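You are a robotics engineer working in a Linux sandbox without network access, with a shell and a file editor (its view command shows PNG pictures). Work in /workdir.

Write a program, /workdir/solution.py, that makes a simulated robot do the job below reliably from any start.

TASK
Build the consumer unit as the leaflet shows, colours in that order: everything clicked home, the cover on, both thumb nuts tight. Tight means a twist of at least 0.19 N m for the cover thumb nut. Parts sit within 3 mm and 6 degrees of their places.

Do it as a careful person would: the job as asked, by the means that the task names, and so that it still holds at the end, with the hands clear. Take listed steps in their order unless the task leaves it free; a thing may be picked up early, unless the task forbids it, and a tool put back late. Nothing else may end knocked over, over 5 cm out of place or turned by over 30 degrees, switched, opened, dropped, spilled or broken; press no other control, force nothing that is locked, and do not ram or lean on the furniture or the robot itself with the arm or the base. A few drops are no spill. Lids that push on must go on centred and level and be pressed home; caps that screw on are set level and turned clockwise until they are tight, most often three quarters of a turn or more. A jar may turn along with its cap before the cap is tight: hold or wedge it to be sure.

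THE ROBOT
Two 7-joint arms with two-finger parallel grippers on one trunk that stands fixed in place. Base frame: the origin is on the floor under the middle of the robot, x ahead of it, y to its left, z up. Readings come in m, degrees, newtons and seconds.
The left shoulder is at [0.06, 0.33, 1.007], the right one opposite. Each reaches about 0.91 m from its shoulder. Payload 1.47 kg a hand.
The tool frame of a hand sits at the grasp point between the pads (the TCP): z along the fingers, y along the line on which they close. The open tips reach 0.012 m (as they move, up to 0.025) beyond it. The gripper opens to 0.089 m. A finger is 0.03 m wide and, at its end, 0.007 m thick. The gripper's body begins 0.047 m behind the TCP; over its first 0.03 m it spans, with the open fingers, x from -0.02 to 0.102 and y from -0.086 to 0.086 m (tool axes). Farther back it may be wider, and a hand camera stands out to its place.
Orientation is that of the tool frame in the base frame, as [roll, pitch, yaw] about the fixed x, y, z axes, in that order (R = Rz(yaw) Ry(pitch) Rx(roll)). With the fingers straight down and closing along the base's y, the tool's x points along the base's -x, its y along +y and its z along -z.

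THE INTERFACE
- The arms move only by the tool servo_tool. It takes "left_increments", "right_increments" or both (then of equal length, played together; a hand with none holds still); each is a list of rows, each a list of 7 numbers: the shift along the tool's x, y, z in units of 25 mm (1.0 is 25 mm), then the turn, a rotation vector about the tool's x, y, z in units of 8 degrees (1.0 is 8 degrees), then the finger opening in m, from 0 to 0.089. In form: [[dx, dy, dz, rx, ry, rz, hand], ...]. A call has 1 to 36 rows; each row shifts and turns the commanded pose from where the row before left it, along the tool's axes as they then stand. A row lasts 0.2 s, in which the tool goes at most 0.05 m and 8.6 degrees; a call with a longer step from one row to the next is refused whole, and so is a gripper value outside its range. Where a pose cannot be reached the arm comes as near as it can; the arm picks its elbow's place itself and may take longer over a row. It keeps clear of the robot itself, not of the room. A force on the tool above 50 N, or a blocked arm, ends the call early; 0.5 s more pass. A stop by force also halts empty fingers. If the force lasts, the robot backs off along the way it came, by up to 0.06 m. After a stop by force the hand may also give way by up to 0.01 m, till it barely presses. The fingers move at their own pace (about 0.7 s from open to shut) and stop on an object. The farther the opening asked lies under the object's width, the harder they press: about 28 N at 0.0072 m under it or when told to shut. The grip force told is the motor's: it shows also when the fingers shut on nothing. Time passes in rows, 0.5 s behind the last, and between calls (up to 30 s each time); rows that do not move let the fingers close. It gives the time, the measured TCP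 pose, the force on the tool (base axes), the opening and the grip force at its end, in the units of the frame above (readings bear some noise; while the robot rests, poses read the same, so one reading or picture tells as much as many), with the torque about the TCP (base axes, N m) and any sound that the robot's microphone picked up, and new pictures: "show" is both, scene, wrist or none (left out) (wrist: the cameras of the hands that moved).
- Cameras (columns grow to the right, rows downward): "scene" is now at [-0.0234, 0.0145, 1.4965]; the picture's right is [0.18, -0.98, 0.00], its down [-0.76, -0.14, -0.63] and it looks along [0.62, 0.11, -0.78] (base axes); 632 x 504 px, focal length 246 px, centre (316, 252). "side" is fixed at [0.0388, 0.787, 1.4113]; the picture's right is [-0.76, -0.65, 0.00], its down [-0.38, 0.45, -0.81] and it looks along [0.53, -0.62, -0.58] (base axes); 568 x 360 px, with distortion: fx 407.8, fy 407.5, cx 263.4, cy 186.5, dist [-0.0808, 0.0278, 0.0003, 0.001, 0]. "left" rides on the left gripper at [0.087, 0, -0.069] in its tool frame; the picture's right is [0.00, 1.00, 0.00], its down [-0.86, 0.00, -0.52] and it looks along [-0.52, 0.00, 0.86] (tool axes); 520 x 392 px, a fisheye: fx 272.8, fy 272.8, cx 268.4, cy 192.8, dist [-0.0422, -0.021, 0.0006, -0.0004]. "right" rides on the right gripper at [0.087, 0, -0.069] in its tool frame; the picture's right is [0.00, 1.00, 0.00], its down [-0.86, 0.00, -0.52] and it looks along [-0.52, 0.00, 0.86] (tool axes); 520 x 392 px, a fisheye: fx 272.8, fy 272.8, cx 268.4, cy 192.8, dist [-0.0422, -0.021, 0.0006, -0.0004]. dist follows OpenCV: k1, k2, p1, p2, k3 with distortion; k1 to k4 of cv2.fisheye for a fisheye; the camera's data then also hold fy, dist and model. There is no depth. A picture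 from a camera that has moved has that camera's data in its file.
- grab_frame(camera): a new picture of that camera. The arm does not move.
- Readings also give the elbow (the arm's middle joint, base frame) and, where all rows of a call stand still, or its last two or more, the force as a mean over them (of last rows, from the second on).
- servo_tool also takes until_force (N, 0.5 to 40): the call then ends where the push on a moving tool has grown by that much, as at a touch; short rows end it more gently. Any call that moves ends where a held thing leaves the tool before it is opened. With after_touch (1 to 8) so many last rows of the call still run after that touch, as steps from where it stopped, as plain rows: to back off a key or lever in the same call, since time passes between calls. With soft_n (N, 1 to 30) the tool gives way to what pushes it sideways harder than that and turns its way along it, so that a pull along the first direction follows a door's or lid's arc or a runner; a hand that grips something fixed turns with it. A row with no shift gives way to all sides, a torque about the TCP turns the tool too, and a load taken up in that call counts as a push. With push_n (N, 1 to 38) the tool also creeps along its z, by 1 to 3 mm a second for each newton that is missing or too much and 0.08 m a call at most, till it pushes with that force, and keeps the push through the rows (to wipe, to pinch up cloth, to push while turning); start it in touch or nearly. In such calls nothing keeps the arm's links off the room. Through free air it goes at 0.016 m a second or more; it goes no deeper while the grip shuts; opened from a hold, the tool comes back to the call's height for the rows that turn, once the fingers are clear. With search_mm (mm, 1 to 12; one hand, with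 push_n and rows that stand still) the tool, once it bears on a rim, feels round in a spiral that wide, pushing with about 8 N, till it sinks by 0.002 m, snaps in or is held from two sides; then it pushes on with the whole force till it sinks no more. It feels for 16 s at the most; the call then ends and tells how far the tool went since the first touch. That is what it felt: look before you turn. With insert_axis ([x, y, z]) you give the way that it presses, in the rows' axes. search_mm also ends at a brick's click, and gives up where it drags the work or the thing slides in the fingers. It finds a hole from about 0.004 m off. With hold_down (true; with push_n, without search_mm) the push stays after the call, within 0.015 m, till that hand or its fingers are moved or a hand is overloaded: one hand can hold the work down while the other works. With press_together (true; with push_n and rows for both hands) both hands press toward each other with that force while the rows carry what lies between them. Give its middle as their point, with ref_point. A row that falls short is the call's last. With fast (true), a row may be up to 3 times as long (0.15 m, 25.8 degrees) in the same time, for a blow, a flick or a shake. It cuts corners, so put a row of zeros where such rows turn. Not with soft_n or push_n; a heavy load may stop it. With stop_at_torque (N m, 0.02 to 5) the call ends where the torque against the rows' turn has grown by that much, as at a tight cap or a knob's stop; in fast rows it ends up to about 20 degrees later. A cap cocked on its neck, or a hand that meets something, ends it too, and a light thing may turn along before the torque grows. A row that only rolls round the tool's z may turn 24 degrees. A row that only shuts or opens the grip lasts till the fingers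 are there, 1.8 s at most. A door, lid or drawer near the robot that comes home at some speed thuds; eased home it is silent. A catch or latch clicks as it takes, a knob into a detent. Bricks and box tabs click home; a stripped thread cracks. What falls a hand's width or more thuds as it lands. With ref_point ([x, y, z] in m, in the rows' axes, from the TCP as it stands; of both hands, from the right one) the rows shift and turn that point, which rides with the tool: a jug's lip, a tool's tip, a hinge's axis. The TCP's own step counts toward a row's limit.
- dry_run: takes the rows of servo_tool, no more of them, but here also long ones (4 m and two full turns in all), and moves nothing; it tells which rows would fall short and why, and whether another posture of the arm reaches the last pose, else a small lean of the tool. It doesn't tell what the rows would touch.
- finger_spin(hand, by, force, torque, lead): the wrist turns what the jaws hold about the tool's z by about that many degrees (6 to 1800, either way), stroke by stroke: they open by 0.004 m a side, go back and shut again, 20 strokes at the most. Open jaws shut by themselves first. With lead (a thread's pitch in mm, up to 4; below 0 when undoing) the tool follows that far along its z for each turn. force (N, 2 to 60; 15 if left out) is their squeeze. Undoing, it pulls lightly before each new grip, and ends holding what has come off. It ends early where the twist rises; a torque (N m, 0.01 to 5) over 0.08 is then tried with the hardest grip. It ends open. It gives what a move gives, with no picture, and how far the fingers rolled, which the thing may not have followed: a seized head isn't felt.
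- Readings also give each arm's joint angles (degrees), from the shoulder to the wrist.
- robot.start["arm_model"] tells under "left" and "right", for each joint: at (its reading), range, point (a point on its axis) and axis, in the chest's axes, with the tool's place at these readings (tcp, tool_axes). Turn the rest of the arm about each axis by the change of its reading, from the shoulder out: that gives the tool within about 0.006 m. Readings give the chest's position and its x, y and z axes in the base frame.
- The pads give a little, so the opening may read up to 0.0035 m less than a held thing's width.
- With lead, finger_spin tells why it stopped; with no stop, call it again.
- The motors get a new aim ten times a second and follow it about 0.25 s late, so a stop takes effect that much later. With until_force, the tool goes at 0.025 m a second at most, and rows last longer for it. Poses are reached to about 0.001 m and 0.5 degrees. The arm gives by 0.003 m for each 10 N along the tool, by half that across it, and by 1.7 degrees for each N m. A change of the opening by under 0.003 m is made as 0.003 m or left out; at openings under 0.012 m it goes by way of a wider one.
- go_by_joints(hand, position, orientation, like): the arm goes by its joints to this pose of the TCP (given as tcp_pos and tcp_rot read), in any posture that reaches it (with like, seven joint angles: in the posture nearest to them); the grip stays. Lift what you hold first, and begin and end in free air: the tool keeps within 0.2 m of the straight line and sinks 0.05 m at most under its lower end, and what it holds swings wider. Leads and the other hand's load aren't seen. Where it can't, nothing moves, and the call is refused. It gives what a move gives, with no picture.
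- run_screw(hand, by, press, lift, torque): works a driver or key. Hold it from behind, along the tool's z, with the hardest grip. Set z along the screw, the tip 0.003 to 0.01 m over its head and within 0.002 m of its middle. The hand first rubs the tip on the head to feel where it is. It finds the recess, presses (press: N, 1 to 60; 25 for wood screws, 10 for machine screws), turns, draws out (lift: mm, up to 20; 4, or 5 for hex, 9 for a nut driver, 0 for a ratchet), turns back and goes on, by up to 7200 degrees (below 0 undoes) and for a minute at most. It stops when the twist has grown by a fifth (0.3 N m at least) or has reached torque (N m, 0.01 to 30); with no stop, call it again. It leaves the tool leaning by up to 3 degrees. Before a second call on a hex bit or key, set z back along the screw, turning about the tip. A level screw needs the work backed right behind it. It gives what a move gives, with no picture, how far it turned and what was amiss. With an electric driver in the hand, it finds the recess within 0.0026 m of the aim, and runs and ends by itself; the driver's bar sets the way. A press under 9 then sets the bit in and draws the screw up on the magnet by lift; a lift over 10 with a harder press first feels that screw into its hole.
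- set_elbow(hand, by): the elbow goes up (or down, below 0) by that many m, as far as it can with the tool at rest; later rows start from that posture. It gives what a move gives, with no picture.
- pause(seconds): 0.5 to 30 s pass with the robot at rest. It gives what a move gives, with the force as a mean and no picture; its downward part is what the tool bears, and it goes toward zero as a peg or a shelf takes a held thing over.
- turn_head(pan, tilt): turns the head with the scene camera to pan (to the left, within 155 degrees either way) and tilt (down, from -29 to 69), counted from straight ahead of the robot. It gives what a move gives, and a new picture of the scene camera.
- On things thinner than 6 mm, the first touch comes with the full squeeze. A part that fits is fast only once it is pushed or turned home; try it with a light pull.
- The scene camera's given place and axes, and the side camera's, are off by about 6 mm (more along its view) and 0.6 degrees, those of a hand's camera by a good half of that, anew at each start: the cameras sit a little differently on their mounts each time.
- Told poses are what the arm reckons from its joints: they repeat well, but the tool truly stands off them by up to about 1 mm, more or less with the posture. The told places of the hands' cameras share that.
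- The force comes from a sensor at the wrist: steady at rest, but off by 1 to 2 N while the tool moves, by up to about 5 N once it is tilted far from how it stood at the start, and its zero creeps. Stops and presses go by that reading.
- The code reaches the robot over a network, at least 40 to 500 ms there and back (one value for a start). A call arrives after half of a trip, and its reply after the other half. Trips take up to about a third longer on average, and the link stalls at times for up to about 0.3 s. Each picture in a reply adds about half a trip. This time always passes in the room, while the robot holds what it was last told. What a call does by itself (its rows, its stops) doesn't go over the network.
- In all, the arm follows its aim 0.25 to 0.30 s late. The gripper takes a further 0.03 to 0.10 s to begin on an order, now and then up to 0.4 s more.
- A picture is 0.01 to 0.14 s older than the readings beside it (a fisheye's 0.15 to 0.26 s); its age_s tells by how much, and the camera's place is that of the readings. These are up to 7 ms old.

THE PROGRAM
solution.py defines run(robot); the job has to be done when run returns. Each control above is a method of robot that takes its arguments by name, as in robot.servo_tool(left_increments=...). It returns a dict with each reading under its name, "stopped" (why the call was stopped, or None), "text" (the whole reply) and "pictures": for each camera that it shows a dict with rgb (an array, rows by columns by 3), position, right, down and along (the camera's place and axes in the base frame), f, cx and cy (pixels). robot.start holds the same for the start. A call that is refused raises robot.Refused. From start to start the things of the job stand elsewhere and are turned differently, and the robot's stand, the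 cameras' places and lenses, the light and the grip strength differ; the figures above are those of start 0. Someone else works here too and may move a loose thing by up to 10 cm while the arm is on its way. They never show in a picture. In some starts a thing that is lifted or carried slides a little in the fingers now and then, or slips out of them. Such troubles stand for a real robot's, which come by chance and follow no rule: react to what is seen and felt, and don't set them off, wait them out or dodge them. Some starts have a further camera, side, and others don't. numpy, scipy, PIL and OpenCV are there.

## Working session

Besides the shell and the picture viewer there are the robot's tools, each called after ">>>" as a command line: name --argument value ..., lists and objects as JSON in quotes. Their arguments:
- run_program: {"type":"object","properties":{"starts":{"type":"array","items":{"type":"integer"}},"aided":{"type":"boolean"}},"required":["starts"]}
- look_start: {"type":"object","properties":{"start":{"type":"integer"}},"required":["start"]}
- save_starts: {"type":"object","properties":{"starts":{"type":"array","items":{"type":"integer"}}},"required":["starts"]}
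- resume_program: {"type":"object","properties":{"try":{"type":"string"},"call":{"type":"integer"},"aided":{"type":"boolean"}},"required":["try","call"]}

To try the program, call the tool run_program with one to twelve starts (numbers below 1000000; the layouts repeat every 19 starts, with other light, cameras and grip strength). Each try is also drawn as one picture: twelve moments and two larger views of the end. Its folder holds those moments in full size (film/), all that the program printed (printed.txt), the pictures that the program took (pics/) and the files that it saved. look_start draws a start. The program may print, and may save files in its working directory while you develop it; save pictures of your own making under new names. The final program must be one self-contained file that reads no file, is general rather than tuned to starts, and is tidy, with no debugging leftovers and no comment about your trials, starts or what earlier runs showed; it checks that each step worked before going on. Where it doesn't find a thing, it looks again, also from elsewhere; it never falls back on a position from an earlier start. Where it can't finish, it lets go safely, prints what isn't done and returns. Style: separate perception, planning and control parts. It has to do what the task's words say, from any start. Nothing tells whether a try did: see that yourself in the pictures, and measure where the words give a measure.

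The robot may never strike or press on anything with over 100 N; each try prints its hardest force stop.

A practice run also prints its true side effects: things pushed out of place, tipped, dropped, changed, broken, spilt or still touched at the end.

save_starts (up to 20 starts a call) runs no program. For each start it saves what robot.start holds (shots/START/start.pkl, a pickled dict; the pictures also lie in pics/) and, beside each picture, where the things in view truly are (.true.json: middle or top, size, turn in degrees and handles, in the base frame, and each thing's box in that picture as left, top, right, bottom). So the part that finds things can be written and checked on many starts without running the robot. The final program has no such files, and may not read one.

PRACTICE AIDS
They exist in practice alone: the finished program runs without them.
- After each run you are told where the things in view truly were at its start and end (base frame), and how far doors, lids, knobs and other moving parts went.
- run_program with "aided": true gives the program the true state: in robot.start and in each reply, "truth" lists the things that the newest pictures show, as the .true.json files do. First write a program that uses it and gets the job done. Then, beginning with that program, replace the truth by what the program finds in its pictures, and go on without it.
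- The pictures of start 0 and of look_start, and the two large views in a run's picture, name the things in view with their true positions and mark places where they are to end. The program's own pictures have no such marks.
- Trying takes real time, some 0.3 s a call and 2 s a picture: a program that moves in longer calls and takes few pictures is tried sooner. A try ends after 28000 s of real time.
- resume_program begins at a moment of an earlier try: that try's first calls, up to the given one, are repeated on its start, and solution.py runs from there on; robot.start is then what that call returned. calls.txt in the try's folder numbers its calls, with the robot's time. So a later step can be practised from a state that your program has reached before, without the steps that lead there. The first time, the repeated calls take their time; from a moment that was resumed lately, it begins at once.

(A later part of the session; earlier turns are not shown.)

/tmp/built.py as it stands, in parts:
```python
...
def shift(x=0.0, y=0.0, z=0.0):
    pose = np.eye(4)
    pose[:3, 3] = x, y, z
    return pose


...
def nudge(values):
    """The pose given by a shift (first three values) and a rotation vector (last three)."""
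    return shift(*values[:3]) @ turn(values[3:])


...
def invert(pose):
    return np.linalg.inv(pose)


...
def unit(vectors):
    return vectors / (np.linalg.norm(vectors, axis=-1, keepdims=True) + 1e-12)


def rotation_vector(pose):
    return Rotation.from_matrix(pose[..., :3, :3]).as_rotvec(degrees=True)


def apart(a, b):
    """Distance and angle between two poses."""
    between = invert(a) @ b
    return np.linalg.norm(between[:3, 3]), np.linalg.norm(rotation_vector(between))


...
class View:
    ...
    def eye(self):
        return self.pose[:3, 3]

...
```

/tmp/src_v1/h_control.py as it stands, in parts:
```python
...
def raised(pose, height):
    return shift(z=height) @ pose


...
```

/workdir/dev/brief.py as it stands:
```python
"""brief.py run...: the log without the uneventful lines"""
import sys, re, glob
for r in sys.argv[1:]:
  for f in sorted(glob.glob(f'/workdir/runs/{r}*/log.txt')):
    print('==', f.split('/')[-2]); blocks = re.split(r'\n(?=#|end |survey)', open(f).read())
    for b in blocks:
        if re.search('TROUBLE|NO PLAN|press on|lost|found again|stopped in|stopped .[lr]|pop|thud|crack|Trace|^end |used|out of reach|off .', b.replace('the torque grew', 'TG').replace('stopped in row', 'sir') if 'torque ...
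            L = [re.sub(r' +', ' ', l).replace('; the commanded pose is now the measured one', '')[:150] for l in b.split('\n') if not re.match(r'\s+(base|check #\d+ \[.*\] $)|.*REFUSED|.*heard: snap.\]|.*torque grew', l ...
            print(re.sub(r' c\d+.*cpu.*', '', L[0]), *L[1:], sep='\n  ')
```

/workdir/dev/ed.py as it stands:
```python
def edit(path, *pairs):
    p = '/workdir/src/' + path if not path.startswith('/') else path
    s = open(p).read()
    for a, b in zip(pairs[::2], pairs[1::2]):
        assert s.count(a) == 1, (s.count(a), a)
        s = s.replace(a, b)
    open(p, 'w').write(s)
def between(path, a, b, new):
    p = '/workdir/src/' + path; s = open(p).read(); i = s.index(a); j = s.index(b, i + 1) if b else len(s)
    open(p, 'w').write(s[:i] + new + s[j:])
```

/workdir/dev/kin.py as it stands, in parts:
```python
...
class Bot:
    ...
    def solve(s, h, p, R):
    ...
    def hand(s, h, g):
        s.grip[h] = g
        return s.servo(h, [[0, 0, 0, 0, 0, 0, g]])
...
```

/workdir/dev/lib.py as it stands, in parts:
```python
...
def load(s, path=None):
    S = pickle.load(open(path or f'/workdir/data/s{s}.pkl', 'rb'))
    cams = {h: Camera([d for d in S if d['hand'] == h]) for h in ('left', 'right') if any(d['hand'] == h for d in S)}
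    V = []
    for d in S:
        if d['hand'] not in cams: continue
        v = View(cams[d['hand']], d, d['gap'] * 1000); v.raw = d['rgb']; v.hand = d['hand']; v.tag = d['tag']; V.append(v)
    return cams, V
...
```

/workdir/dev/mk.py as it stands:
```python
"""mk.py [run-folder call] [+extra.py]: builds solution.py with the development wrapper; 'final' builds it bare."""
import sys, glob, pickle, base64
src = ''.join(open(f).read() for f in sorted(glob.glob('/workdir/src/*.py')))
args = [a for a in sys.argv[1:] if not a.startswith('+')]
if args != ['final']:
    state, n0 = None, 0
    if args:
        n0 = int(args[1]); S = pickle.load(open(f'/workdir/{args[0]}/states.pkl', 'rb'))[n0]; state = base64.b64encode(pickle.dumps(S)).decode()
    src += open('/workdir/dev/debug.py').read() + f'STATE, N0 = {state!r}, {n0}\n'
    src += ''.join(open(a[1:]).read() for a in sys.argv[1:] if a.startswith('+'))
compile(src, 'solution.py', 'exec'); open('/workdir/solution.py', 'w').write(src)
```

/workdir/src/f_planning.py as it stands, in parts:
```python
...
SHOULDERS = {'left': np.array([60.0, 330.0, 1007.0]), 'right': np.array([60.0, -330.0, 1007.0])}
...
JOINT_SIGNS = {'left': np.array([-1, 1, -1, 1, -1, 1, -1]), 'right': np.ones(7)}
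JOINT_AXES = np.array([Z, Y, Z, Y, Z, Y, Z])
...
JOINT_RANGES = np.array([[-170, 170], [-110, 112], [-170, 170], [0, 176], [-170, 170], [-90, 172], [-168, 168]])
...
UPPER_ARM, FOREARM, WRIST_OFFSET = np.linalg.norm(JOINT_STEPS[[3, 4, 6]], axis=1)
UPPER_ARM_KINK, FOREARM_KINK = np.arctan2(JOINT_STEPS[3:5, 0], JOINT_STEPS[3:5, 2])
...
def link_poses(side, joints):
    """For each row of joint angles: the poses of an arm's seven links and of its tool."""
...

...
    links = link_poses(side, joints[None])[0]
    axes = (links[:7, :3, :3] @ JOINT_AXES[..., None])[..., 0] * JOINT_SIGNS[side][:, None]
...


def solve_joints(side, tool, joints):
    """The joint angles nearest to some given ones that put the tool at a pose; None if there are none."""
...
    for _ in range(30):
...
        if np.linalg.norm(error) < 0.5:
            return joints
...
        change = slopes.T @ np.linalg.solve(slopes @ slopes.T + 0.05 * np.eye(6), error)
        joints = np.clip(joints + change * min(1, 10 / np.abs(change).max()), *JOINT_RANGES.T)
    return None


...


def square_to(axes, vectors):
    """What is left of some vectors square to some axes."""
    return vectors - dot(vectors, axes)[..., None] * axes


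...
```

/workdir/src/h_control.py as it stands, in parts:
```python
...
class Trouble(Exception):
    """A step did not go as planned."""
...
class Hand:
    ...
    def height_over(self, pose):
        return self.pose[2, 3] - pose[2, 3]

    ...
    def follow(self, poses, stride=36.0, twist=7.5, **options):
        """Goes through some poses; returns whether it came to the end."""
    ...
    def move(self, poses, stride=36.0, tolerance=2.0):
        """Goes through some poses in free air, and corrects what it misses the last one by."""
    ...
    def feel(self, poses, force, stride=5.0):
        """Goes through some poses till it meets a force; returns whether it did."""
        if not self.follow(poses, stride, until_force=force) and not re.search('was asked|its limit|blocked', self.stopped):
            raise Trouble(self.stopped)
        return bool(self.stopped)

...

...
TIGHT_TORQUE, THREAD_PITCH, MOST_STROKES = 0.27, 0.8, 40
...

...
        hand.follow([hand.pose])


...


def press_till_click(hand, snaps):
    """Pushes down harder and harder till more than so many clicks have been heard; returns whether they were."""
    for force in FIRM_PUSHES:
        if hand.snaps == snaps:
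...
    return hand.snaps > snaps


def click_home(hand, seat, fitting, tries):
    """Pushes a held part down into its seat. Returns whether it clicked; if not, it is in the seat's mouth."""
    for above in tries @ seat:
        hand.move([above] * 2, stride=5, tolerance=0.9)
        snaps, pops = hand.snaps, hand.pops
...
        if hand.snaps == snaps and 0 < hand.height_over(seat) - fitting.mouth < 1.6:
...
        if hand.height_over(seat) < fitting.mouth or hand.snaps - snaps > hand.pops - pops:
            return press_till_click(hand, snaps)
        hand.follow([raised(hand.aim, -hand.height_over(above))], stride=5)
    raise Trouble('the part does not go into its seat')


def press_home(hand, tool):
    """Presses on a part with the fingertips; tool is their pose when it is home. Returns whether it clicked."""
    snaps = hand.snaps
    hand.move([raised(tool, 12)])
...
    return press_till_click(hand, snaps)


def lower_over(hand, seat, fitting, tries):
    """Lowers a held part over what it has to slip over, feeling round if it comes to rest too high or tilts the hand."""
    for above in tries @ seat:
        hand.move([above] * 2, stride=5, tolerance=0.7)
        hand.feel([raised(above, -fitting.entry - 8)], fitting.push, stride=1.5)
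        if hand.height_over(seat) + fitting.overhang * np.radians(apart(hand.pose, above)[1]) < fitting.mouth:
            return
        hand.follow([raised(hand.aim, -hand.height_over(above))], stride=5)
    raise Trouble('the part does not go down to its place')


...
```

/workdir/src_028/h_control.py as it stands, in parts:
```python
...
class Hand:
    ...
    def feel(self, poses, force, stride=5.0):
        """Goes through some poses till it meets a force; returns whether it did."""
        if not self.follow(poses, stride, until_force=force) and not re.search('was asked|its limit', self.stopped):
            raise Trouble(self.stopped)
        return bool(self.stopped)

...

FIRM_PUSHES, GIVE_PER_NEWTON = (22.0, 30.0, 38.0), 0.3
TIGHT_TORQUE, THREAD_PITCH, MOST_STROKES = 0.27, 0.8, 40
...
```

```bash
cd /workdir && export OMP_NUM_THREADS=1 OPENBLAS_NUM_THREADS=1 && cat dev/ed.py && python - <<'EOF'
exec(open('dev/ed.py').read())
between('f_planning.py', 'def solve_joints', 'def square_to', '''def joint_effects(side, joints):
    """The tool's pose at some joint angles, and its shift and turn for one degree of each joint (columns)."""
    links = link_poses(side, joints[None])[0]
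    axes = (links[:7, :3, :3] @ JOINT_AXES[..., None])[..., 0] * JOINT_SIGNS[side][:, None]
    return links[7], np.c_[np.radians(np.cross(axes, (links[7] - links[:7])[:, :3, 3])), axes].T


def solve_joints(side, tool, joints):
    """The joint angles nearest to some given ones that put the tool at a pose; None if there are none."""
    weights = np.repeat([1, 3], 3)
    for _ in range(30):
        pose, effects = joint_effects(side, joints)
        error = weights * np.append((tool - pose)[:3, 3], rotation_vector(tool @ invert(pose)))
        if np.linalg.norm(error) < 0.5:
            return joints
        slopes = weights[:, None] * effects
        change = slopes.T @ np.linalg.solve(slopes @ slopes.T + 0.05 * np.eye(6), error)
        joints = np.clip(joints + change * min(1, 10 / np.abs(change).max()), *JOINT_RANGES.T)
    return None


def bearing_down(side, joints, tool, force):
    """The aim with which an arm, whose joints and wrist give like springs, pushes straight down at a pose of its tool."""
    effects, fingers = joint_effects(side, joints)[1], tool[:3, 2]
    give = effects @ (JOINT_GIVE * effects[2])
    give[:3] += GIVE_ACROSS * Z + (GIVE_ALONG - GIVE_ACROSS) * fingers[2] * fingers
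    return shift(*tool[:3, 3]) @ nudge(-force * give) @ shift(*-tool[:3, 3]) @ tool


''')
edit('f_planning.py', "UPPER_ARM, FOREARM, WRIST_OFFSET =", "JOINT_GIVE, GIVE_ALONG, GIVE_ACROSS = np.repeat([0.0033, 0.006], [4, 3]), 0.3, 0.17\nUPPER_ARM, FOREARM, WRIST_OFFSET =")
edit('h_control.py', "re.search('was asked|its limit', self.stopped)", "re.search('was asked|its limit|blocked', self.stopped)",
 "FIRM_PUSHES, GIVE_PER_NEWTON = (22.0, 30.0, 38.0), 0.3", "FIRM_PUSHES = 22.0, 31.0, 40.0")
between('h_control.py', 'def press(hand', 'def lower_over', '''def touch(hand, force, depth):
    """Goes straight down till it meets a light force or has sunk by some depth, and eases off."""
    if not hand.feel([raised(hand.aim, -depth - force / 2)], force, stride=1.0):
        hand.follow([hand.pose])


def press(hand, force):
    """Pushes down with some force on what it already touches, and eases off."""
    if not hand.feel([bearing_down(hand.side, hand.joints, raised(hand.aim, -6), force + 2)], force, stride=1.7):
        hand.follow([hand.pose], stride=8)


def press_till_click(hand, snaps):
    """Pushes down harder and harder till more than so many clicks have been heard; returns whether they were."""
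    for force in FIRM_PUSHES:
        if hand.snaps == snaps:
            press(hand, force)
    return hand.snaps > snaps


def click_home(hand, seat, fitting, tries):
    """Pushes a held part down into its seat. Returns whether it clicked; if not, it is in the seat's mouth."""
    for above in tries @ seat:
        hand.move([above] * 2, stride=5, tolerance=0.9)
        snaps, pops = hand.snaps, hand.pops
        touch(hand, fitting.push, fitting.entry + 4)
        if hand.snaps == snaps and 0 < hand.height_over(seat) - fitting.mouth < 1.6:
            press(hand, 1.5 * fitting.push)
        if hand.height_over(seat) < fitting.mouth or hand.snaps - snaps > hand.pops - pops:
            return press_till_click(hand, snaps)
        hand.follow([raised(hand.aim, -hand.height_over(above))], stride=5)
    raise Trouble('the part does not go into its seat')


def press_home(hand, tool):
    """Presses on a part with the fingertips; tool is their pose when it is home. Returns whether it clicked."""
    snaps = hand.snaps
    hand.move([raised(tool, 12)])
    touch(hand, 6, 17)
    return press_till_click(hand, snaps)


''')
EOF
cat > dev/chk_give.py <<'EOF'
exec(open('/workdir/dev/lib.py').read())
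D = pickle.load(open('/workdir/runs/029_start0/stiff.pkl', 'rb'))
for d in D[3::14]:
    a = bearing_down(d['side'], d['joints'], d['pose'], 10); p = d['pose']
    r = unit((SHOULDERS[d['side']] - p[:3, 3]) * [1, 1, 0]); B = np.array([r, np.cross(Z, r), Z])
    print(d['side'], d['spot'], B @ (a - p)[:3, 3], B @ rotation_vector(a @ invert(p)), 'len40', apart(p, bearing_down(d['side'], d['joints'], raised(p, -6), 42)))
EOF
python dev/chk_give.py; python dev/brief.py 028 | head -150
```

```text
def edit(path, *pairs):
    p = '/workdir/src/' + path if not path.startswith('/') else path
    s = open(p).read()
    for a, b in zip(pairs[::2], pairs[1::2]):
        assert s.count(a) == 1, (s.count(a), a)
        s = s.replace(a, b)
    open(p, 'w').write(s)
def between(path, a, b, new):
    p = '/workdir/src/' + path; s = open(p).read(); i = s.index(a); j = s.index(b, i + 1) if b else len(s)
    open(p, 'w').write(s[:i] + new + s[j:])
left (683, 215) [ 3.33 -0.01 -8.73] [ 0.   -0.67  0.  ] len40 (np.float64(44.890316486660915), np.float64(2.830728231013617))
left (683, 110) [ 3.26  0.01 -9.17] [ 0.   -0.69 -0.  ] len40 (np.float64(46.58350385652555), np.float64(2.9189208690396073))
left (735, 150) [  3.57  -0.16 -10.03] [-0.02 -0.79  0.02] len40 (np.float64(50.41466996501397), np.float64(3.326461107979523))
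left (635, 215) [ 3.36  0.   -7.96] [ 0.01 -0.63  0.  ] len40 (np.float64(41.87688483300755), np.float64(2.652281364861062))
right (683, 60) [  3.35   0.23 -10.66] [ 0.01 -0.81 -0.03] len40 (np.float64(52.70294076764234), np.float64(3.401926952023606))
right (635, 50) [ 3.4  -0.   -9.62] [-0.   -0.71 -0.  ] len40 (np.float64(48.537491399872366), np.float64(3.0026419812268967))
== 028_start72
#43 t80 cable grommet r0 [481. -47.] left w27 lean 0/0 roll 42/21 FINAL tip [4.1 0. 9.2]
   inhand [-0. -0.3 -1.4 0. 2. 0. ] [ 0.9 48. ] true [-1.1 -0.5 -0. ] 0
   feel 14 True [0.1 0.5 1.7] gap 26.7 tilt 0.1 F [-0.3 0.1 0.6]
   feel 22.0 True [0.2 0.5 1.7] gap 26.7 tilt 0.0 F [-0.9 0.4 1.3]
   feel 30.0 True [-0. 0.2 0.5] CLICK gap 26.7 tilt 0.0 F [-0.4 0.3 0.8]
#60 t141 cable grommet r0 [ 589. -231.] right w27 lean 0/0 roll 19/-34 FINAL tip [4.1 0. 9.2]
   inhand [-1.3 -0. -0.1 0. 1.8 -0. ] [ 0.9 38. ] used true [ 0.7 -1. -0.5] 0
   feel 14 True [-0.2 0.8 0.1] CLICK gap 26.7 tilt 0.2 F [ 2.6 0.7 -0.7]
#93 t199 neutral bar r0 [590. 315.] left w80 lean 0/0 roll 78/14 FINAL tip [0. 8.9 8. ]
   inhand [-1.6 -0.3 0.7 -0. 2.3 0. ] [ 0.9 259. ] used true [-0. 0.2 -1.3] 0
   feel 8 True [0.2 0.8 6.9] gap 79.9 tilt 0.5 F [-0.2 -0.3 0.6]
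   feel 8 True [ 0.5 -1.2 7.2] gap 79.9 tilt 0.1 F [-0.3 -0.1 0.6]
   feel 8 True [1.6 1.4 3.2] gap 79.9 tilt 0.2 F [ 1.2 -0.4 1.4]
   feel 22.0 False [1.9 1.8 0.7] CLICK gap 79.9 tilt 0.3 F [-3. -0.1 14.2]
#137 t272 earth bar r0 [540. 90.] left w80 lean 10/10 roll 36/25 FINAL tip [-0. 14.3 6.9]
   inhand [-1. -0.4 -0.5 0.1 1.5 0.1] [ 0.7 328. ] used true [-0.3 -0.4 -0.9] 0
   feel 8 True [0.4 0.5 1.4] gap 79.9 tilt 0.4 F [-1. -1.2 1. ]
   feel 22.0 False [ 0.6 1.2 -0.2] gap 79.9 tilt 1.1 F [-8.1 1.2 15.2]
   feel 30.0 False [ 0.8 1.3 -0.9] gap 79.9 tilt 0.9 F [-12.6 2.8 19.3]
   feel 38.0 False [ 0.7 1.5 -1. ] gap 79.9 tilt 0.9 F [-15.8 4.6 23.8]
   press on earth bar
   feel 10 True [0.1 0.2 0.6] gap 0.0 tilt 0.1 F [-0.7 -0.4 0.9]
   feel 22.0 False [0.4 0.3 0.4] gap 0.0 tilt 0.3 F [-11.2 2.9 17.4]
   feel 30.0 False [0.6 0.3 0.3] gap 0.0 tilt 0.2 F [-13.6 4.8 20.3]
   feel 38.0 False [0.6 0.2 0.3] gap 0.0 tilt 0.2 F [-16. 6. 24.2]
   pressed left lean 11 False
   press on earth bar
   feel 10 True [0.2 0.3 0.6] gap 0.0 tilt 0.2 F [-1. -0.3 1. ]
   feel 22.0 False [0.4 0.4 0.3] gap 0.0 tilt 0.2 F [-12.3 4.5 17.7]
   feel 30.0 False [0.4 0.4 0.2] gap 0.0 tilt 0.1 F [-13.9 5.2 20.8]
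   feel 38.0 False [0.4 0.4 0.1] gap 0.0 tilt 0.3 F [-16.2 6.1 24.7]
   pressed left lean 10 False
   TROUBLE in install the part does not click home when it is pressed
#184 t360 earth bar r0 [758. 57.] left w80 lean 10/10 roll 25/39 -> [515. 90.] tip [-0. 14.3 6.9]
   feel 3 stopped 8.4 above
   fallen #207 0.11 [515.4 90.1 753. ] [-0.0, -0.0, 1.0]
   fallen #215 0.18 [514.5 90.7 752.7] [0.0, -0.0, 1.0]
   found again #215 earth bar [515. 90.] -> [514.5 90.7 752.6] 0 flat [ 0.5 -0.7 -0.6] 0
#215 t414 earth bar r0 [514. 91.] left w80 lean 10/10 roll 40/25 FINAL tip [-0. 14.3 6.9]
   inhand [-0.7 -0.4 0.6 -0.3 -0.1 0.1] [ 0.9 312. ] true [ 0. 0.2 -0.8] 0
   feel 8 True [ 0.1 -0.1 4.5] gap 79.9 tilt 0.2 F [-1.2 -0.3 -0.3]
   feel 13.6 False [0.6 0. 1.4] gap 79.9 tilt 0.3 F [-8. 2.3 9.5]
   feel 22.0 False [ 0.7 0.7 -0. ] gap 79.9 tilt 0.9 F [-10.1 3.9 14.1]
   feel 30.0 False [ 0.6 1. -0.7] gap 79.9 tilt 0.8 F [-13.7 5.1 19.5]
   feel 38.0 False [ 0.6 1. -0.8] gap 79.9 tilt 0.5 F [-19.1 7.1 24.2]
   press on earth bar
   feel 10 True [0.5 0.2 0.6] gap 0.0 tilt 0.3 F [-1.1 -0.2 0.9]
   feel 22.0 False [0.6 0.3 0.3] gap 0.0 tilt 0.2 F [-12.3 4.4 17.6]
   feel 30.0 False [0.6 0.3 0.3] gap 0.0 tilt 0.1 F [-14.2 5.3 20.5]
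   feel 38.0 False [0.6 0.3 0.2] gap 0.0 tilt 0.4 F [-16.3 6.2 24.2]
   pressed left lean 10 False
   press on earth bar
   feel 10 True [-0. 0.2 0.4] gap 0.0 tilt 0.3 F [-0.6 -0.4 0.5]
   feel 22.0 False [0.1 0.3 0.1] gap 0.0 tilt 0.2 F [-12.3 4.3 17.4]
   feel 30.0 False [0.1 0.2 0.1] gap 0.0 tilt 0.2 F [-14.3 5.1 20.5]
   feel 38.0 False [ 0.1 0.2 -0. ] gap 0.0 tilt 0.2 F [-16.6 6.2 23.9]
   pressed left lean 11 False
   TROUBLE in install the part does not click home when it is pressed
#262 t514 earth bar r0 [758. 57.] left w80 lean 10/10 roll 25/93 -> [605. 305.] tip [-0. 14.3 6.9]
   fallen #285 0.16 [605.5 305.2 751. ] [0.0, 0.0, 1.0]
   fallen #293 0.25 [605. 305.3 753.4] [-0.0, 0.0, 1.0]
   found again #293 earth bar [605. 305.] -> [605. 305.3 752.6] 0 flat [-1. -0.3 -0.6] 0
#293 t569 earth bar r0 [605. 305.] left w80 lean 10/10 roll 93/25 FINAL tip [-0. 14.3 6.9]
   inhand [-1. -0.2 0.1 0.8 1.3 -0.4] [ 0.8 323. ] used true [ 0.4 0.3 -1.2] 0
   feel 8 True [0.4 0.5 1.5] gap 79.9 tilt 0.7 F [-0.9 -0.6 0.5]
   feel 22.0 False [1. 1.2 0.3] gap 79.9 tilt 0.6 F [-6.7 2.2 14.9]
   feel 30.0 False [ 1.2 1.3 -0.2] gap 79.9 tilt 0.3 F [-13.3 5.3 21.4]
   feel 38.0 False [ 1.1 1.4 -0.3] gap 79.9 tilt 0.5 F [-15.2 6.6 24.3]
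   press on earth bar
   feel 10 True [-0.1 0.2 0.3] gap 0.0 tilt 0.1 F [-1. -0.6 0.7]
   feel 22.0 False [0. 0.3 0.1] gap 0.0 tilt 0.2 F [-12.1 4. 17.5]
   feel 30.0 False [ 0. 0.3 -0. ] gap 0.0 tilt 0.1 F [-13.8 4.7 20.3]
   feel 38.0 False [ 0. 0.3 -0. ] gap 0.0 tilt 0.1 F [-16. 5.7 24.1]
   pressed left lean 10 False
   press on earth bar
   feel 10 True [0.4 0.1 0.5] gap 0.0 tilt 0.2 F [-0.9 -0.6 0.6]
   feel 22.0 False [0.6 0.2 0.2] gap 0.0 tilt 0.2 F [-12.1 4.1 17.6]
   feel 30.0 False [0.6 0.2 0.2] gap 0.0 tilt 0.0 F [-13.6 4.7 20.6]
   feel 38.0 False [0.6 0.2 0.1] gap 0.0 tilt 0.1 F [-16. 5.6 24.2]
   pressed left lean 10 False
   TROUBLE in install the part does not click home when it is pressed
#337 t661 earth bar r0 [758. 57.] left w80 lean 10/10 roll 25/-101 -> [630. 300.] tip [-0. 14.3 6.9]
   fallen #358 0.20 [630.2 299.9 752.4] [-0.0, 0.0, 1.0]
   fallen #367 0.24 [630.4 299.6 753.3] [-0.0, 0.0, 1.0]
   found again #367 earth bar [630. 300.] -> [630.4 299.6 752.6] 0 flat [-0.4 -0.6 -0.6] 0
#367 t718 earth bar r0 [630. 300.] left w80 lean 10/10 roll -101/25 FINAL tip [ -0. -14.3 6.9]
   inhand [ 0.1 -0.4 0. -0.1 -1.6 0.1] [ 0.9 299. ] true [ 0.2 0.1 -1. ] 0
   feel 8 True [0.4 0.5 1.3] gap 79.9 tilt 0.2 F [-0.8 -0.5 0.4]
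   feel 22.0 False [ 0.8 1.3 -0.1] gap 79.9 tilt 0.8 F [-10.2 2.8 15.5]
   feel 30.0 False [ 1. 1.4 -0.4] gap 79.9 tilt 0.6 F [-17.1 5.9 20.5]
   feel 38.0 False [ 1. 1.3 -0.5] gap 79.9 tilt 0.5 F [-18.8 7. 24.1]
   press on earth bar
   feel 10 True [0.3 0.7 0.6] gap 0.0 tilt 0.3 F [-1. -0.7 0.9]
   feel 22.0 False [0.5 0.8 0.3] gap 0.0 tilt 0.4 F [-9.3 3.3 16.6]
   feel 30.0 False [0.5 0.9 0.3] gap 0.0 tilt 0.2 F [-13.6 4.8 20.3]
   feel 38.0 False [0.5 0.9 0.2] gap 0.0 tilt 0.1 F [-15.8 5.6 24.1]
   pressed left lean 11 False
   press on earth bar
   feel 10 True [0.1 0.3 0.3] gap 0.0 tilt 0.2 F [-0.9 -0.5 0.5]
   feel 22.0 False [ 0.2 0.4 -0. ] gap 0.0 tilt 0.2 F [-12.2 4.1 17.2]
   feel 30.0 False [ 0.2 0.5 -0. ] gap 0.0 tilt 0.0 F [-14. 4.9 20.2]
   feel 38.0 False [ 0.2 0.5 -0.1] gap 0.0 tilt 0.0 F [-16.1 5.8 23.9]
   pressed left lean 10 False
   TROUBLE in install the part does not click home when it is pressed
#411 t814 earth bar r0 [758. 57.] left w80 lean 10/10 roll 25/92 -> [590. 315.] tip [ -0. -14.3 6.9]
   fallen #432 0.13 [590.8 315.1 750.2] [0.0, 0.0, 1.0]
   fallen #440 0.27 [590.4 315.6 753.3] [-0.0, 0.0, 1.0]
   found again #440 earth bar [590. 315.] -> [590.4 315.6 752.6] 0 flat [-1.4 -0.6 -0.6] 0
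#440 t868 earth bar r0 [590. 316.] left w80 lean 10/10 roll 92/25 FINAL tip [-0. 14.3 6.9]
   inhand [-0.6 -0.5 0.3 0. 0.3 0.1] [ 0.8 312. ] true [-0.1 0.3 -0.4] 0
   feel 8 True [ 0.7 -0.3 1.4] gap 79.9 tilt 0.2 F [-0.5 -0.5 0.4]
   feel 22.0 False [0.8 0.8 0.1] gap 79.9 tilt 0.8 F [-9.6 2.6 14.9]
   feel 30.0 False [ 0.7 1.2 -0.4] gap 79.9 tilt 0.6 F [-17.3 5.8 20.6]
   feel 38.0 False [ 0.7 1.1 -0.5] gap 79.9 tilt 0.6 F [-18.8 6.9 24.4]
   press on earth bar
   feel 10 True [0.2 0.3 0.5] gap 0.0 tilt 0.2 F [-1. -0.3 0.5]
   feel 22.0 False [0.4 0.4 0.2] gap 0.0 tilt 0.2 F [-12.2 4.2 17.4]
   feel 30.0 False [0.4 0.4 0.1] gap 0.0 tilt 0.0 F [-13.7 4.9 20.3]
   feel 38.0 False [0.4 0.5 0.1] gap 0.0 tilt 0.1 F [-16. 5.9 24.1]
   pressed left lean 11 False
   press on earth bar
   feel 10 True [0.4 0.3 0.5] gap 0.0 tilt 0.2 F [-0.7 -0.5 0.5]
   feel 22.0 False [0.5 0.3 0.2] gap 0.0 tilt 0.2 F [-12.1 4.2 17.4]
   feel 30.0 False [0.6 0.4 0.2] gap 0.0 tilt 0.0 F [-13.6 4.9 20.4]
   feel 38.0 False [0.6 0.4 0.1] gap 0.0 tilt 0.1 F [-16. 5.8 24.1]
   pressed left lean 11 False
   TROUBLE in install the part does not click home when it is pressed
#484 t958 earth bar r0 [758. 57.] left w80 lean 10/10 roll 25/-86 -> [630. 300.] tip [-0. 14.3 6.9]
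   fallen #505 0.16 [630.4 300.6 752.2] [-0.0, -0.0, 1.0]
   fallen #514 0.24 [630.7 299.6 753.3] [-0.0, 0.0, 1.0]
   found again #514 earth bar [630. 300.] -> [630.7 299.6 752.6] 0 flat [-0.7 -0.6 -0.6] 0
#514 t1016 earth bar r0 [631. 300.] left w80 lean 10/10 roll -87/25 FINAL tip [ -0. -14.3 6.9]
   inhand [-0.6 -0.5 -0.1 -0.2 -0. 0. ] [ 0.9 322. ] used true [ 0.7 -0.4 -1. ] 0
   feel 8 True [0.7 0.1 2.1] gap 79.9 tilt 0.2 F [-0.8 -0.8 0.4]
   feel 22.0 False [0.7 1.2 0.2] gap 79.9 tilt 0.7 F [-9.5 2. 14.2]
   feel 30.0 False [ 0.8 1.6 -0.7] gap 79.9 tilt 0.8 F [-15.4 3. 20.4]
   feel 38.0 False [ 0.8 1.5 -0.7] gap 79.9 tilt 0.5 F [-17.7 4.1 24.2]
   press on earth bar
   feel 10 True [-0. 0.3 0.4] gap 0.0 tilt 0.3 F [-1. -0.4 0.4]
   feel 22.0 False [0.4 0.4 0.1] gap 0.0 tilt 0.2 F [-12.4 4.2 17.2]
   feel 30.0 False [ 0.5 0.3 -0. ] gap 0.0 tilt 0.2 F [-13.8 4.9 20.5]
   feel 38.0 False [ 0.5 0.3 -0. ] gap 0.0 tilt 0.2 F [-15.9 5.8 24.1]
   pressed left lean 10 False
   press on earth bar
   feel 10 True [-0.2 0.4 0.5] gap 0.0 tilt 0.2 F [-0.9 -0.5 0.5]
   feel 22.0 False [-0. 0.5 0.2] gap 0.0 tilt 0.2 F [-12.4 4.2 17.5]
   feel 30.0 False [-0. 0.5 0.2] gap 0.0 tilt 0.0 F [-14.3 5.1 20.4]
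   feel 38.0 False [-0. 0.6 0.1] gap 0.0 tilt 0.1 F [-16.8 6. 23.8]
   pressed left lean 10 FalseTraceback (most recent call last):
  File "/workdir/dev/brief.py", line 9, in <module>
    print(re.sub(r' c\d+.*cpu.*', '', L[0]), *L[1:], sep='\n  ')
    ~~~~~^^^^^^^^^^^^^^^^^^^^^^^^^^^^^^^^^^^^^^^^^^^^^^^^^^^^^^^
BrokenPipeError: [Errno 32] Broken pipe
```

```bash
cd /workdir && python dev/mk.py && cp -r src src_030
```

```text
(no output)
```

>>> run_program --starts '[72,74,76,77,78,80]' --aided true

```text
start 72: the program ran to its end; ended at 1456 s after 722 calls; force stops 0; side effects: none; picture: runs/030_start72/film.png
truly, at the start (base frame, m): consumer unit cover middle [0.651, 0.473, 0.761], turned -19.0 degrees; main switch module middle [0.782, -0.151, 0.758], turned -114.0 degrees; surge module middle [0.713, -0.372, 0.749], turned 63.0 degrees; earth leakage module middle [0.529, -0.358, 0.758], turned 140.0 degrees; purple breaker middle [0.642, -0.183, 0.778], turned -98.0 degrees; purple breaker middle [0.527, -0.137, 0.778], turned -106.0 degrees; blue breaker middle [0.807, -0.229, 0.778], turned -107.0 degrees; yellow breaker middle [0.675, -0.276, 0.778], turned -84.0 degrees; green breaker middle [0.642, -0.117, 0.778], turned -82.0 degrees; green breaker middle [0.499, -0.186, 0.778], turned -93.0 degrees; neutral bar middle [0.531, 0.183, 0.747], turned -166.0 degrees; earth bar middle [0.548, 0.028, 0.747], turned -71.0 degrees; cable grommet middle [0.589, -0.231, 0.751], turned -177.0 degrees; cable grommet middle [0.481, -0.047, 0.751], turned -51.0 degrees; blanking plate middle [0.902, -0.216, 0.75], turned -5.0 degrees; cover thumb nut middle [0.535, 0.246, 0.747], turned 44.0 degrees
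truly, at the end (base frame, m): consumer unit cover middle [0.695, 0.086, 0.788], turned -90.0 degrees; main switch module middle [0.683, 0.184, 0.793], turned -90.0 degrees; surge module middle [0.683, 0.157, 0.788], turned -90.0 degrees; earth leakage module middle [0.683, 0.13, 0.793], turned -90.0 degrees; purple breaker middle [0.683, 0.085, 0.793], turned -90.0 degrees; purple breaker middle [0.683, 0.103, 0.793], turned -90.0 degrees; blue breaker middle [0.683, 0.067, 0.793], turned -90.0 degrees; yellow breaker middle [0.683, 0.049, 0.793], turned -90.0 degrees; green breaker middle [0.683, 0.013, 0.793], turned -90.0 degrees; green breaker middle [0.683, 0.031, 0.793], turned -91.0 degrees; neutral bar middle [0.757, 0.163, 0.76], turned 90.0 degrees; earth bar middle [0.757, 0.057, 0.76], turned 90.0 degrees; cable grommet middle [0.62, 0.045, 0.752], turned 153.0 degrees; cable grommet middle [0.62, 0.115, 0.752], turned -51.0 degrees; blanking plate middle [0.684, -0.022, 0.811], turned 90.0 degrees; cover thumb nut middle [0.761, -0.035, 0.816], turned 11.0 degrees

start 74: the program ran to its end; ended at 1577 s after 707 calls; force stops 0; side effects: none; picture: runs/030_start74/film.png
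truly, at the start (base frame, m): consumer unit cover middle [0.655, 0.423, 0.761], turned 70.0 degrees; main switch module middle [0.779, -0.154, 0.758], turned 86.0 degrees; surge module middle [0.555, -0.433, 0.749], turned 167.0 degrees; earth leakage module middle [0.708, -0.45, 0.758], turned -18.0 degrees; purple breaker middle [0.654, -0.253, 0.778], turned -99.0 degrees; purple breaker middle [0.515, -0.195, 0.778], turned -96.0 degrees; blue breaker middle [0.798, -0.27, 0.778], turned -111.0 degrees; yellow breaker middle [0.658, -0.331, 0.778], turned -94.0 degrees; green breaker middle [0.614, -0.157, 0.778], turned -121.0 degrees; green breaker middle [0.509, -0.237, 0.778], turned -87.0 degrees; neutral bar middle [0.509, 0.069, 0.752], turned -88.0 degrees; earth bar middle [0.466, -0.014, 0.747], turned 87.0 degrees; cable grommet middle [0.565, 0.154, 0.751], turned 96.0 degrees; cable grommet middle [0.561, 0.018, 0.751], turned -71.0 degrees; blanking plate middle [0.56, -0.32, 0.75], turned 100.0 degrees; cover thumb nut middle [0.552, 0.093, 0.747], turned 10.0 degrees
truly, at the end (base frame, m): consumer unit cover middle [0.695, 0.034, 0.788], turned -90.0 degrees; main switch module middle [0.683, 0.134, 0.793], turned -90.0 degrees; surge module middle [0.683, 0.107, 0.788], turned -91.0 degrees; earth leakage module middle [0.683, 0.08, 0.793], turned -90.0 degrees; purple breaker middle [0.683, 0.053, 0.793], turned -90.0 degrees; purple breaker middle [0.683, 0.035, 0.793], turned -90.0 degrees; blue breaker middle [0.683, 0.017, 0.793], turned -90.0 degrees; yellow breaker middle [0.683, -0.001, 0.793], turned -90.0 degrees; green breaker middle [0.683, -0.019, 0.793], turned -90.0 degrees; green breaker middle [0.683, -0.037, 0.793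], turned -90.0 degrees; neutral bar middle [0.757, 0.113, 0.76], turned -90.0 degrees; earth bar middle [0.757, 0.007, 0.76], turned 90.0 degrees; cable grommet middle [0.62, -0.005, 0.752], turned 97.0 degrees; cable grommet middle [0.62, 0.065, 0.752], turned -71.0 degrees; blanking plate middle [0.683, -0.056, 0.811], turned -90.0 degrees; cover thumb nut middle [0.623, 0.155, 0.816], turned -11.0 degrees

start 76: the program ran to its end; ended at 2127 s after 899 calls; force stops 0; side effects: none; picture: runs/030_start76/film.png
truly, at the start (base frame, m): consumer unit cover middle [0.676, 0.468, 0.761], turned -16.0 degrees; main switch module middle [0.856, -0.231, 0.758], turned 140.0 degrees; surge module middle [0.746, -0.321, 0.749], turned -78.0 degrees; earth leakage module middle [0.598, -0.272, 0.758], turned -102.0 degrees; purple breaker middle [0.654, -0.14, 0.778], turned -91.0 degrees; purple breaker middle [0.598, -0.038, 0.778], turned -103.0 degrees; blue breaker middle [0.769, -0.136, 0.778], turned -99.0 degrees; yellow breaker middle [0.705, -0.194, 0.778], turned -99.0 degrees; green breaker middle [0.585, -0.102, 0.778], turned -95.0 degrees; green breaker middle [0.535, -0.146, 0.778], turned -89.0 degrees; neutral bar middle [0.558, 0.076, 0.747], turned -169.0 degrees; earth bar middle [0.524, 0.243, 0.747], turned -156.0 degrees; cable grommet middle [0.51, -0.212, 0.751], turned -174.0 degrees; cable grommet middle [0.502, 0.157, 0.751], turned 69.0 degrees; blanking plate middle [0.649, -0.352, 0.75], turned 117.0 degrees; cover thumb nut middle [0.458, 0.388, 0.747], turned 21.0 degrees
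truly, at the end (base frame, m): consumer unit cover middle [0.695, 0.135, 0.788], turned -90.0 degrees; main switch module middle [0.683, 0.234, 0.793], turned -90.0 degrees; surge module middle [0.683, 0.207, 0.788], turned -90.0 degrees; earth leakage module middle [0.683, 0.18, 0.793], turned -90.0 degrees; purple breaker middle [0.683, 0.135, 0.793], turned -90.0 degrees; purple breaker middle [0.683, 0.153, 0.793], turned -90.0 degrees; blue breaker middle [0.683, 0.117, 0.793], turned -90.0 degrees; yellow breaker middle [0.683, 0.099, 0.793], turned -90.0 degrees; green breaker middle [0.683, 0.063, 0.793], turned -90.0 degrees; green breaker middle [0.683, 0.081, 0.793], turned -90.0 degrees; neutral bar middle [0.757, 0.213, 0.76], turned -90.0 degrees; earth bar middle [0.757, 0.107, 0.76], turned 90.0 degrees; cable grommet middle [0.62, 0.095, 0.752], turned 141.0 degrees; cable grommet middle [0.62, 0.165, 0.752], turned 69.0 degrees; blanking plate middle [0.683, 0.027, 0.811], turned -90.0 degrees; cover thumb nut middle [0.623, 0.255, 0.816], turned 0.0 degrees

start 77: the program ran to its end; ended at 1858 s after 796 calls; force stops 0; side effects: none; picture: runs/030_start77/film.png
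truly, at the start (base frame, m): consumer unit cover middle [0.638, 0.415, 0.761], turned -82.0 degrees; main switch module middle [0.822, -0.086, 0.778], turned 155.0 degrees; surge module middle [0.836, -0.312, 0.749], turned -57.0 degrees; earth leakage module middle [0.631, -0.409, 0.758], turned 79.0 degrees; purple breaker middle [0.639, -0.232, 0.778], turned -100.0 degrees; purple breaker middle [0.522, -0.194, 0.778], turned -74.0 degrees; blue breaker middle [0.808, -0.198, 0.778], turned -109.0 degrees; yellow breaker middle [0.699, -0.286, 0.778], turned -97.0 degrees; green breaker middle [0.645, -0.189, 0.778], turned -93.0 degrees; green breaker middle [0.585, -0.281, 0.778], turned -87.0 degrees; neutral bar middle [0.51, -0.018, 0.747], turned -76.0 degrees; earth bar middle [0.707, -0.142, 0.747], turned -168.0 degrees; cable grommet middle [0.721, -0.211, 0.751], turned -102.0 degrees; cable grommet middle [0.749, -0.348, 0.751], turned -109.0 degrees; blanking plate middle [0.742, -0.432, 0.75], turned -39.0 degrees; cover thumb nut middle [0.469, 0.067, 0.747], turned 131.0 degrees
truly, at the end (base frame, m): consumer unit cover middle [0.695, 0.036, 0.788], turned -90.0 degrees; main switch module middle [0.683, 0.134, 0.793], turned -90.0 degrees; surge module middle [0.683, 0.107, 0.788], turned -90.0 degrees; earth leakage module middle [0.683, 0.08, 0.793], turned -90.0 degrees; purple breaker middle [0.683, 0.053, 0.793], turned -90.0 degrees; purple breaker middle [0.683, 0.035, 0.793], turned -90.0 degrees; blue breaker middle [0.683, 0.017, 0.793], turned -90.0 degrees; yellow breaker middle [0.683, -0.001, 0.793], turned -90.0 degrees; green breaker middle [0.683, -0.019, 0.793], turned -90.0 degrees; green breaker middle [0.683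, -0.037, 0.793], turned -90.0 degrees; neutral bar middle [0.757, 0.113, 0.76], turned 90.0 degrees; earth bar middle [0.757, 0.007, 0.76], turned 90.0 degrees; cable grommet middle [0.62, -0.005, 0.752], turned -124.0 degrees; blanking plate middle [0.684, -0.073, 0.811], turned -90.0 degrees; cover thumb nut middle [0.623, 0.155, 0.816], turned 118.0 degrees; blanking plate middle [0.684, -0.055, 0.811], turned 90.0 degrees

start 78: the program ran to its end; ended at 1857 s after 846 calls; force stops 4, the hardest at 70 N; side effects: none; picture: runs/030_start78/film.png
truly, at the start (base frame, m): consumer unit cover middle [0.667, 0.457, 0.761], turned 179.0 degrees; main switch module middle [0.774, -0.162, 0.758], turned -179.0 degrees; surge module middle [0.713, -0.355, 0.749], turned 2.0 degrees; earth leakage module middle [0.831, -0.416, 0.758], turned -113.0 degrees; purple breaker middle [0.636, -0.233, 0.778], turned -86.0 degrees; purple breaker middle [0.513, -0.189, 0.778], turned -68.0 degrees; blue breaker middle [0.763, -0.23, 0.778], turned -93.0 degrees; yellow breaker middle [0.716, -0.282, 0.778], turned -90.0 degrees; green breaker middle [0.614, -0.173, 0.778], turned -108.0 degrees; green breaker middle [0.526, -0.24, 0.778], turned -90.0 degrees; neutral bar middle [0.518, 0.086, 0.747], turned 169.0 degrees; earth bar middle [0.503, -0.056, 0.747], turned -9.0 degrees; cable grommet middle [0.588, 0.2, 0.751], turned -145.0 degrees; cable grommet middle [0.507, -0.36, 0.751], turned 148.0 degrees; blanking plate middle [0.497, -0.299, 0.75], turned -116.0 degrees; cover thumb nut middle [0.781, 0.28, 0.747], turned -99.0 degrees
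truly, at the end (base frame, m): 
Stopped, as the cable grommet could not be brought to its place. Not fitted: cable grommet, neutral bar, earth bar, main switch, surge module, earth leakage module, purple breaker, purple breaker, blue breaker, yellow breaker, green breaker, green breaker, cover, thumb nut, thumb nut, blanking plate, blanking plate

start 80: the program ran to its end; ended at 1616 s after 705 calls; force stops 0; side effects: none; picture: runs/030_start80/film.png
truly, at the start (base frame, m): consumer unit cover middle [0.609, 0.296, 0.761], turned -148.0 degrees; main switch module middle [0.735, -0.228, 0.758], turned -23.0 degrees; surge module middle [0.533, -0.171, 0.774], turned 15.0 degrees; earth leakage module middle [0.673, -0.457, 0.758], turned 81.0 degrees; purple breaker middle [0.589, -0.316, 0.778], turned -88.0 degrees; purple breaker middle [0.449, -0.169, 0.778], turned -95.0 degrees; blue breaker middle [0.722, -0.343, 0.778], turned -57.0 degrees; yellow breaker middle [0.579, -0.377, 0.778], turned -102.0 degrees; green breaker middle [0.595, -0.241, 0.778], turned -85.0 degrees; green breaker middle [0.492, -0.264, 0.778], turned -94.0 degrees; neutral bar middle [0.525, -0.007, 0.747], turned 110.0 degrees; earth bar middle [0.441, 0.081, 0.747], turned -59.0 degrees; cable grommet middle [0.769, -0.075, 0.751], turned 132.0 degrees; cable grommet middle [0.779, -0.143, 0.751], turned -88.0 degrees; blanking plate middle [0.487, -0.397, 0.75], turned -172.0 degrees; cover thumb nut middle [0.426, -0.097, 0.747], turned 149.0 degrees
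truly, at the end (base frame, m): consumer unit cover middle [0.645, -0.015, 0.788], turned -90.0 degrees; main switch module middle [0.633, 0.084, 0.793], turned -90.0 degrees; surge module middle [0.633, 0.057, 0.789], turned -90.0 degrees; earth leakage module middle [0.633, 0.03, 0.793], turned -90.0 degrees; purple breaker middle [0.633, 0.003, 0.793], turned -90.0 degrees; purple breaker middle [0.633, -0.015, 0.793], turned -90.0 degrees; blue breaker middle [0.633, -0.033, 0.793], turned -90.0 degrees; yellow breaker middle [0.633, -0.051, 0.793], turned -90.0 degrees; green breaker middle [0.633, -0.069, 0.793], turned -90.0 degrees; green breaker middle [0.633, -0.087, 0.793], turned -90.0 degrees; neutral bar middle [0.707, 0.063, 0.76], turned 90.0 degrees; earth bar middle [0.707, -0.043, 0.76], turned 90.0 degrees; cable grommet middle [0.57, -0.055, 0.752], turned 117.0 degrees; cable grommet middle [0.57, 0.015, 0.752], turned -103.0 degrees; blanking plate middle [0.634, -0.105, 0.811], turned -90.0 degrees; cover thumb nut middle [0.711, -0.135, 0.816], turned -167.0 degrees
```

```bash
cd /workdir && tail -qn1 runs/030*/log.txt; python dev/brief.py 030_start78 > /tmp/b.txt; head -70 /tmp/b.txt
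```

```text
end #722 t1456 cpu 90 loose [] unlatched 0
end #707 t1577 cpu 106 loose [] unlatched 0
end #899 t2126 cpu 162 loose [] unlatched 0
end #796 t1858 cpu 121 loose [] unlatched 0
end #846 t1857 cpu 296 loose ['cable grommet', 'neutral bar', 'earth bar', 'main switch', 'surge module', 'earth leakage module', 'purple breaker', 'purple breaker', 'blue breaker', 'yellow breaker', 'green breaker', 'green breaker', 'cover', 'thumb nut', 'thumb nut', 'blanking plate', 'blanking plate'] unlatched 0
end #705 t1616 cpu 113 loose [] unlatched 0
== 030_start78
#43 t81 cable grommet r0 [588. 199.] left w27 lean 0/0 roll -46/25 FINAL tip [-4.1 0. 9.2]
   #51 servo_tool ['stopped in row 5 (left hand): the held thing left the tool']
   TROUBLE in install stopped in row 5 (left hand): the held thing left the tool
   fallen #61 0.63 [624.5 210.5 750.1] [-0.0, -0.0, 1.0]
   fallen #72 0.71 [624.2 209.9 749.7] [0.0, -0.0, 1.0]
   found again #72 cable grommet [587.2 198.3] -> [624.2 209.9 751. ] 0 flat [0.8 1.1 0. ] 180
#72 t162 cable grommet r0 [624. 210.] left w27 lean 0/0 roll 80/25 FINAL tip [-4.1 0. 9.2]
   inhand [-3. -0. 2.2 0. 0.4 0. ] [ 0.8 47. ] true [ 0. 0.7 -0.1] 180
   feel 14 True [-0.5 0.5 4.7] gap 26.7 tilt 0.2 F [-0.3 0.2 0.4]
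   feel 22.0 True [-0.5 0.8 4.5] gap 26.7 tilt 0.8 F [-0.3 0.5 1. ]
   feel 31.0 True [-0.9 0.7 4.7] gap 26.7 tilt 1.2 F [-0.4 -0.5 1.5]
   #89 servo_tool ['stopped in row 25 (left hand): the force on the tool passed its limit at 67 N (the readings are from after the stop); the commanded 
   feel 40.0 True [-0.8 0.4 -0.9] gap 26.5 tilt 1.9 F [-1.1 -0.1 2.4]
   TROUBLE in install the part does not click home
   feel 3 stopped 4.7 above
   fallen #103 0.61 [623.7 209.6 749.9] [-0.0, 0.0, 1.0]
   fallen #113 0.67 [623.7 209.3 749.4] [0.0, -0.0, 1.0]
   found again #113 cable grommet [624.2 209.9] -> [623.7 209.3 751. ] 0 flat [0.3 0.7 0. ] 180
#113 t255 cable grommet r0 [624. 209.] left w27 lean 0/0 roll -73/25 FINAL tip [-4.1 0. 9.2]
   inhand [-1.6 -0. 0.8 -0. 1. -0. ] [ 0.8 46. ] true [-1.2 0.6 -0.9] 180
   feel 14 True [-0.1 1.1 6.2] gap 26.5 tilt 0.2 F [0.4 0.1 0.7]
   feel 21.0 True [-0.6 1.1 6.2] gap 26.5 tilt 1.2 F [2.1 0.3 0.6]
   feel 14 True [ 0.8 -1.8 8.5] gap 26.5 tilt 0.2 F [0.9 0.2 1.1]
   feel 14 True [ 1.1 -0.3 7.6] gap 26.5 tilt 0.3 F [0.7 0. 0.3]
   feel 14 True [0.1 2.6 6.3] gap 26.5 tilt 0.2 F [0. 0.2 0.4]
   feel 21.0 True [-0.6 1.7 5.8] gap 26.5 tilt 1.5 F [-0.8 1.6 0.9]
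   feel 22.0 True [-0.5 2.1 5.7] gap 26.5 tilt 0.5 F [-0.5 2.4 1. ]
   feel 31.0 True [-0. 2.5 5.5] gap 26.5 tilt 0.8 F [0.2 0.5 2.1]
   feel 40.0 True [-0.4 2.8 -0.5] gap 26.5 tilt 1.5 F [-1.4 0.9 3.4]
   TROUBLE in install the part does not click home
   feel 3 stopped 5.0 above
   fallen #158 0.67 [623.7 211.1 750.1] [-0.0, -0.0, 1.0]
   fallen #168 0.72 [623.3 210.5 749.8] [0.0, -0.0, 1.0]
   found again #168 cable grommet [623.7 209.3] -> [623.3 210.5 751. ] 0 flat
#168 t378 cable grommet r0 [623. 210.] left w27 lean 0/0 roll 96/25 FINAL tip [-4.1 0. 9.2]
   inhand [-3. -0. 1.7 -0. 1.1 -0. ] [ 0.8 50. ] true [ 0.7 0.7 -0.8] 179
   feel 14 True [-0.6 0.7 5. ] gap 26.7 tilt 0.2 F [-0.3 -0.1 0.4]
   feel 22.0 True [-0.5 0.7 5. ] gap 26.7 tilt 0.9 F [-0.7 0.4 1.4]
   feel 31.0 True [-0.6 0.8 5.1] gap 26.7 tilt 1.1 F [1.4 0.4 1.3]
   feel 40.0 True [-0.5 0.7 -0.9] gap 26.7 tilt 1.4 F [-1.1 0.9 3.3]
   TROUBLE in install the part does not click home
   feel 3 stopped 4.2 above
   fallen #199 0.70 [623.2 210.1 749.8] [-0.0, -0.0, 1.0]
   fallen #209 0.67 [622.9 209.6 749.6] [-0.0, -0.0, 1.0]
   found again #209 cable grommet [623.3 210.5] -> [622.9 209.6 751. ] 0 flat [0.1 0.4 0. ] 180
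#209 t470 cable grommet r0 [623. 210.] left w27 lean 0/0 roll -86/25 FINAL tip [4.1 0. 9.2]
   inhand [-2. -0. 2. -0. 1.2 -0. ] [ 0.8 48. ] true [-1.1 0.7 0.2] 180
   feel 14 True [-0.3 1.2 4.9] gap 26.7 tilt 0.3 F [0.3 0.4 0.4]
   feel 22.0 True [-1.2 1.2 4.9] gap 26.7 tilt 1.2 F [1.7 0.2 0.4]
   feel 31.0 True [-0.8 1.7 4.4] gap 26.7 tilt 1.5 F [0.5 0.5 1.5]
   #226 servo_tool ['stopped in row 24 (left hand): the force on the tool passed its limit at 64 N (the readings are from after the stop); the commanded
   feel 40.0 True [-0.7 2.3 -1.6] gap 26.7 tilt 3.0 F [-1.6 0.5 2.8]
   TROUBLE in install the part does not click home
   feel 3 stopped 3.8 above
   fallen #241 0.65 [623.3 211.3 749.7] [-0.0, -0.0, 1.0]
   fallen #251 0.70 [623. 210.5 749.6] [0.0, -0.0, 1.0]
   found again #251 cable grommet [622.9 209.6] -> [623. 210.5 751. ] 0 flat [0. 0.5 0. ] 180
#251 t570 cable grommet r0 [623. 210.] left w27 lean 0/0 roll 116/25 FINAL tip [-4.1 0. 9.2]
   inhand [-3.4 -0. 1.9 -0. 1.5 0. ] [ 0.8 48. ] true [ 1. 0.6 -0.3] 180
   feel 14 True [-0.8 0.3 4.6] gap 26.7 tilt 0.3 F [-0.2 0.1 0.4]
   feel 22.0 True [-0.5 0.4 4.5] gap 26.7 tilt 0.8 F [0. 0.3 1.3]
   feel 31.0 True [-0.1 0.9 4.2] gap 26.7 tilt 0.9 F [-0.7 1.4 2.1]
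   feel 40.0 True [-0.4 1.4 -1. ] gap 26.7 tilt 2.4 F [-2.1 1.1 3.4]
   TROUBLE in install the part does not click home
   feel 3 stopped 4.4 above
   fallen #282 0.63 [623.1 210.7 750.1] [-0.0, -0.0, 1.0]
   fallen #292 0.66 [622.6 210. 749.5] [0.0, 0.0, 1.0]
   found again #292 cable grommet [623. 210.5] -> [622.6 210. 751. ] 0 flat [0.4 1. 0. ] 180
#292 t662 cable grommet r0 [ 507. -360.] right w27 lean 0/0 roll 4/-35 FINAL tip [4.1 0. 9.2]
```

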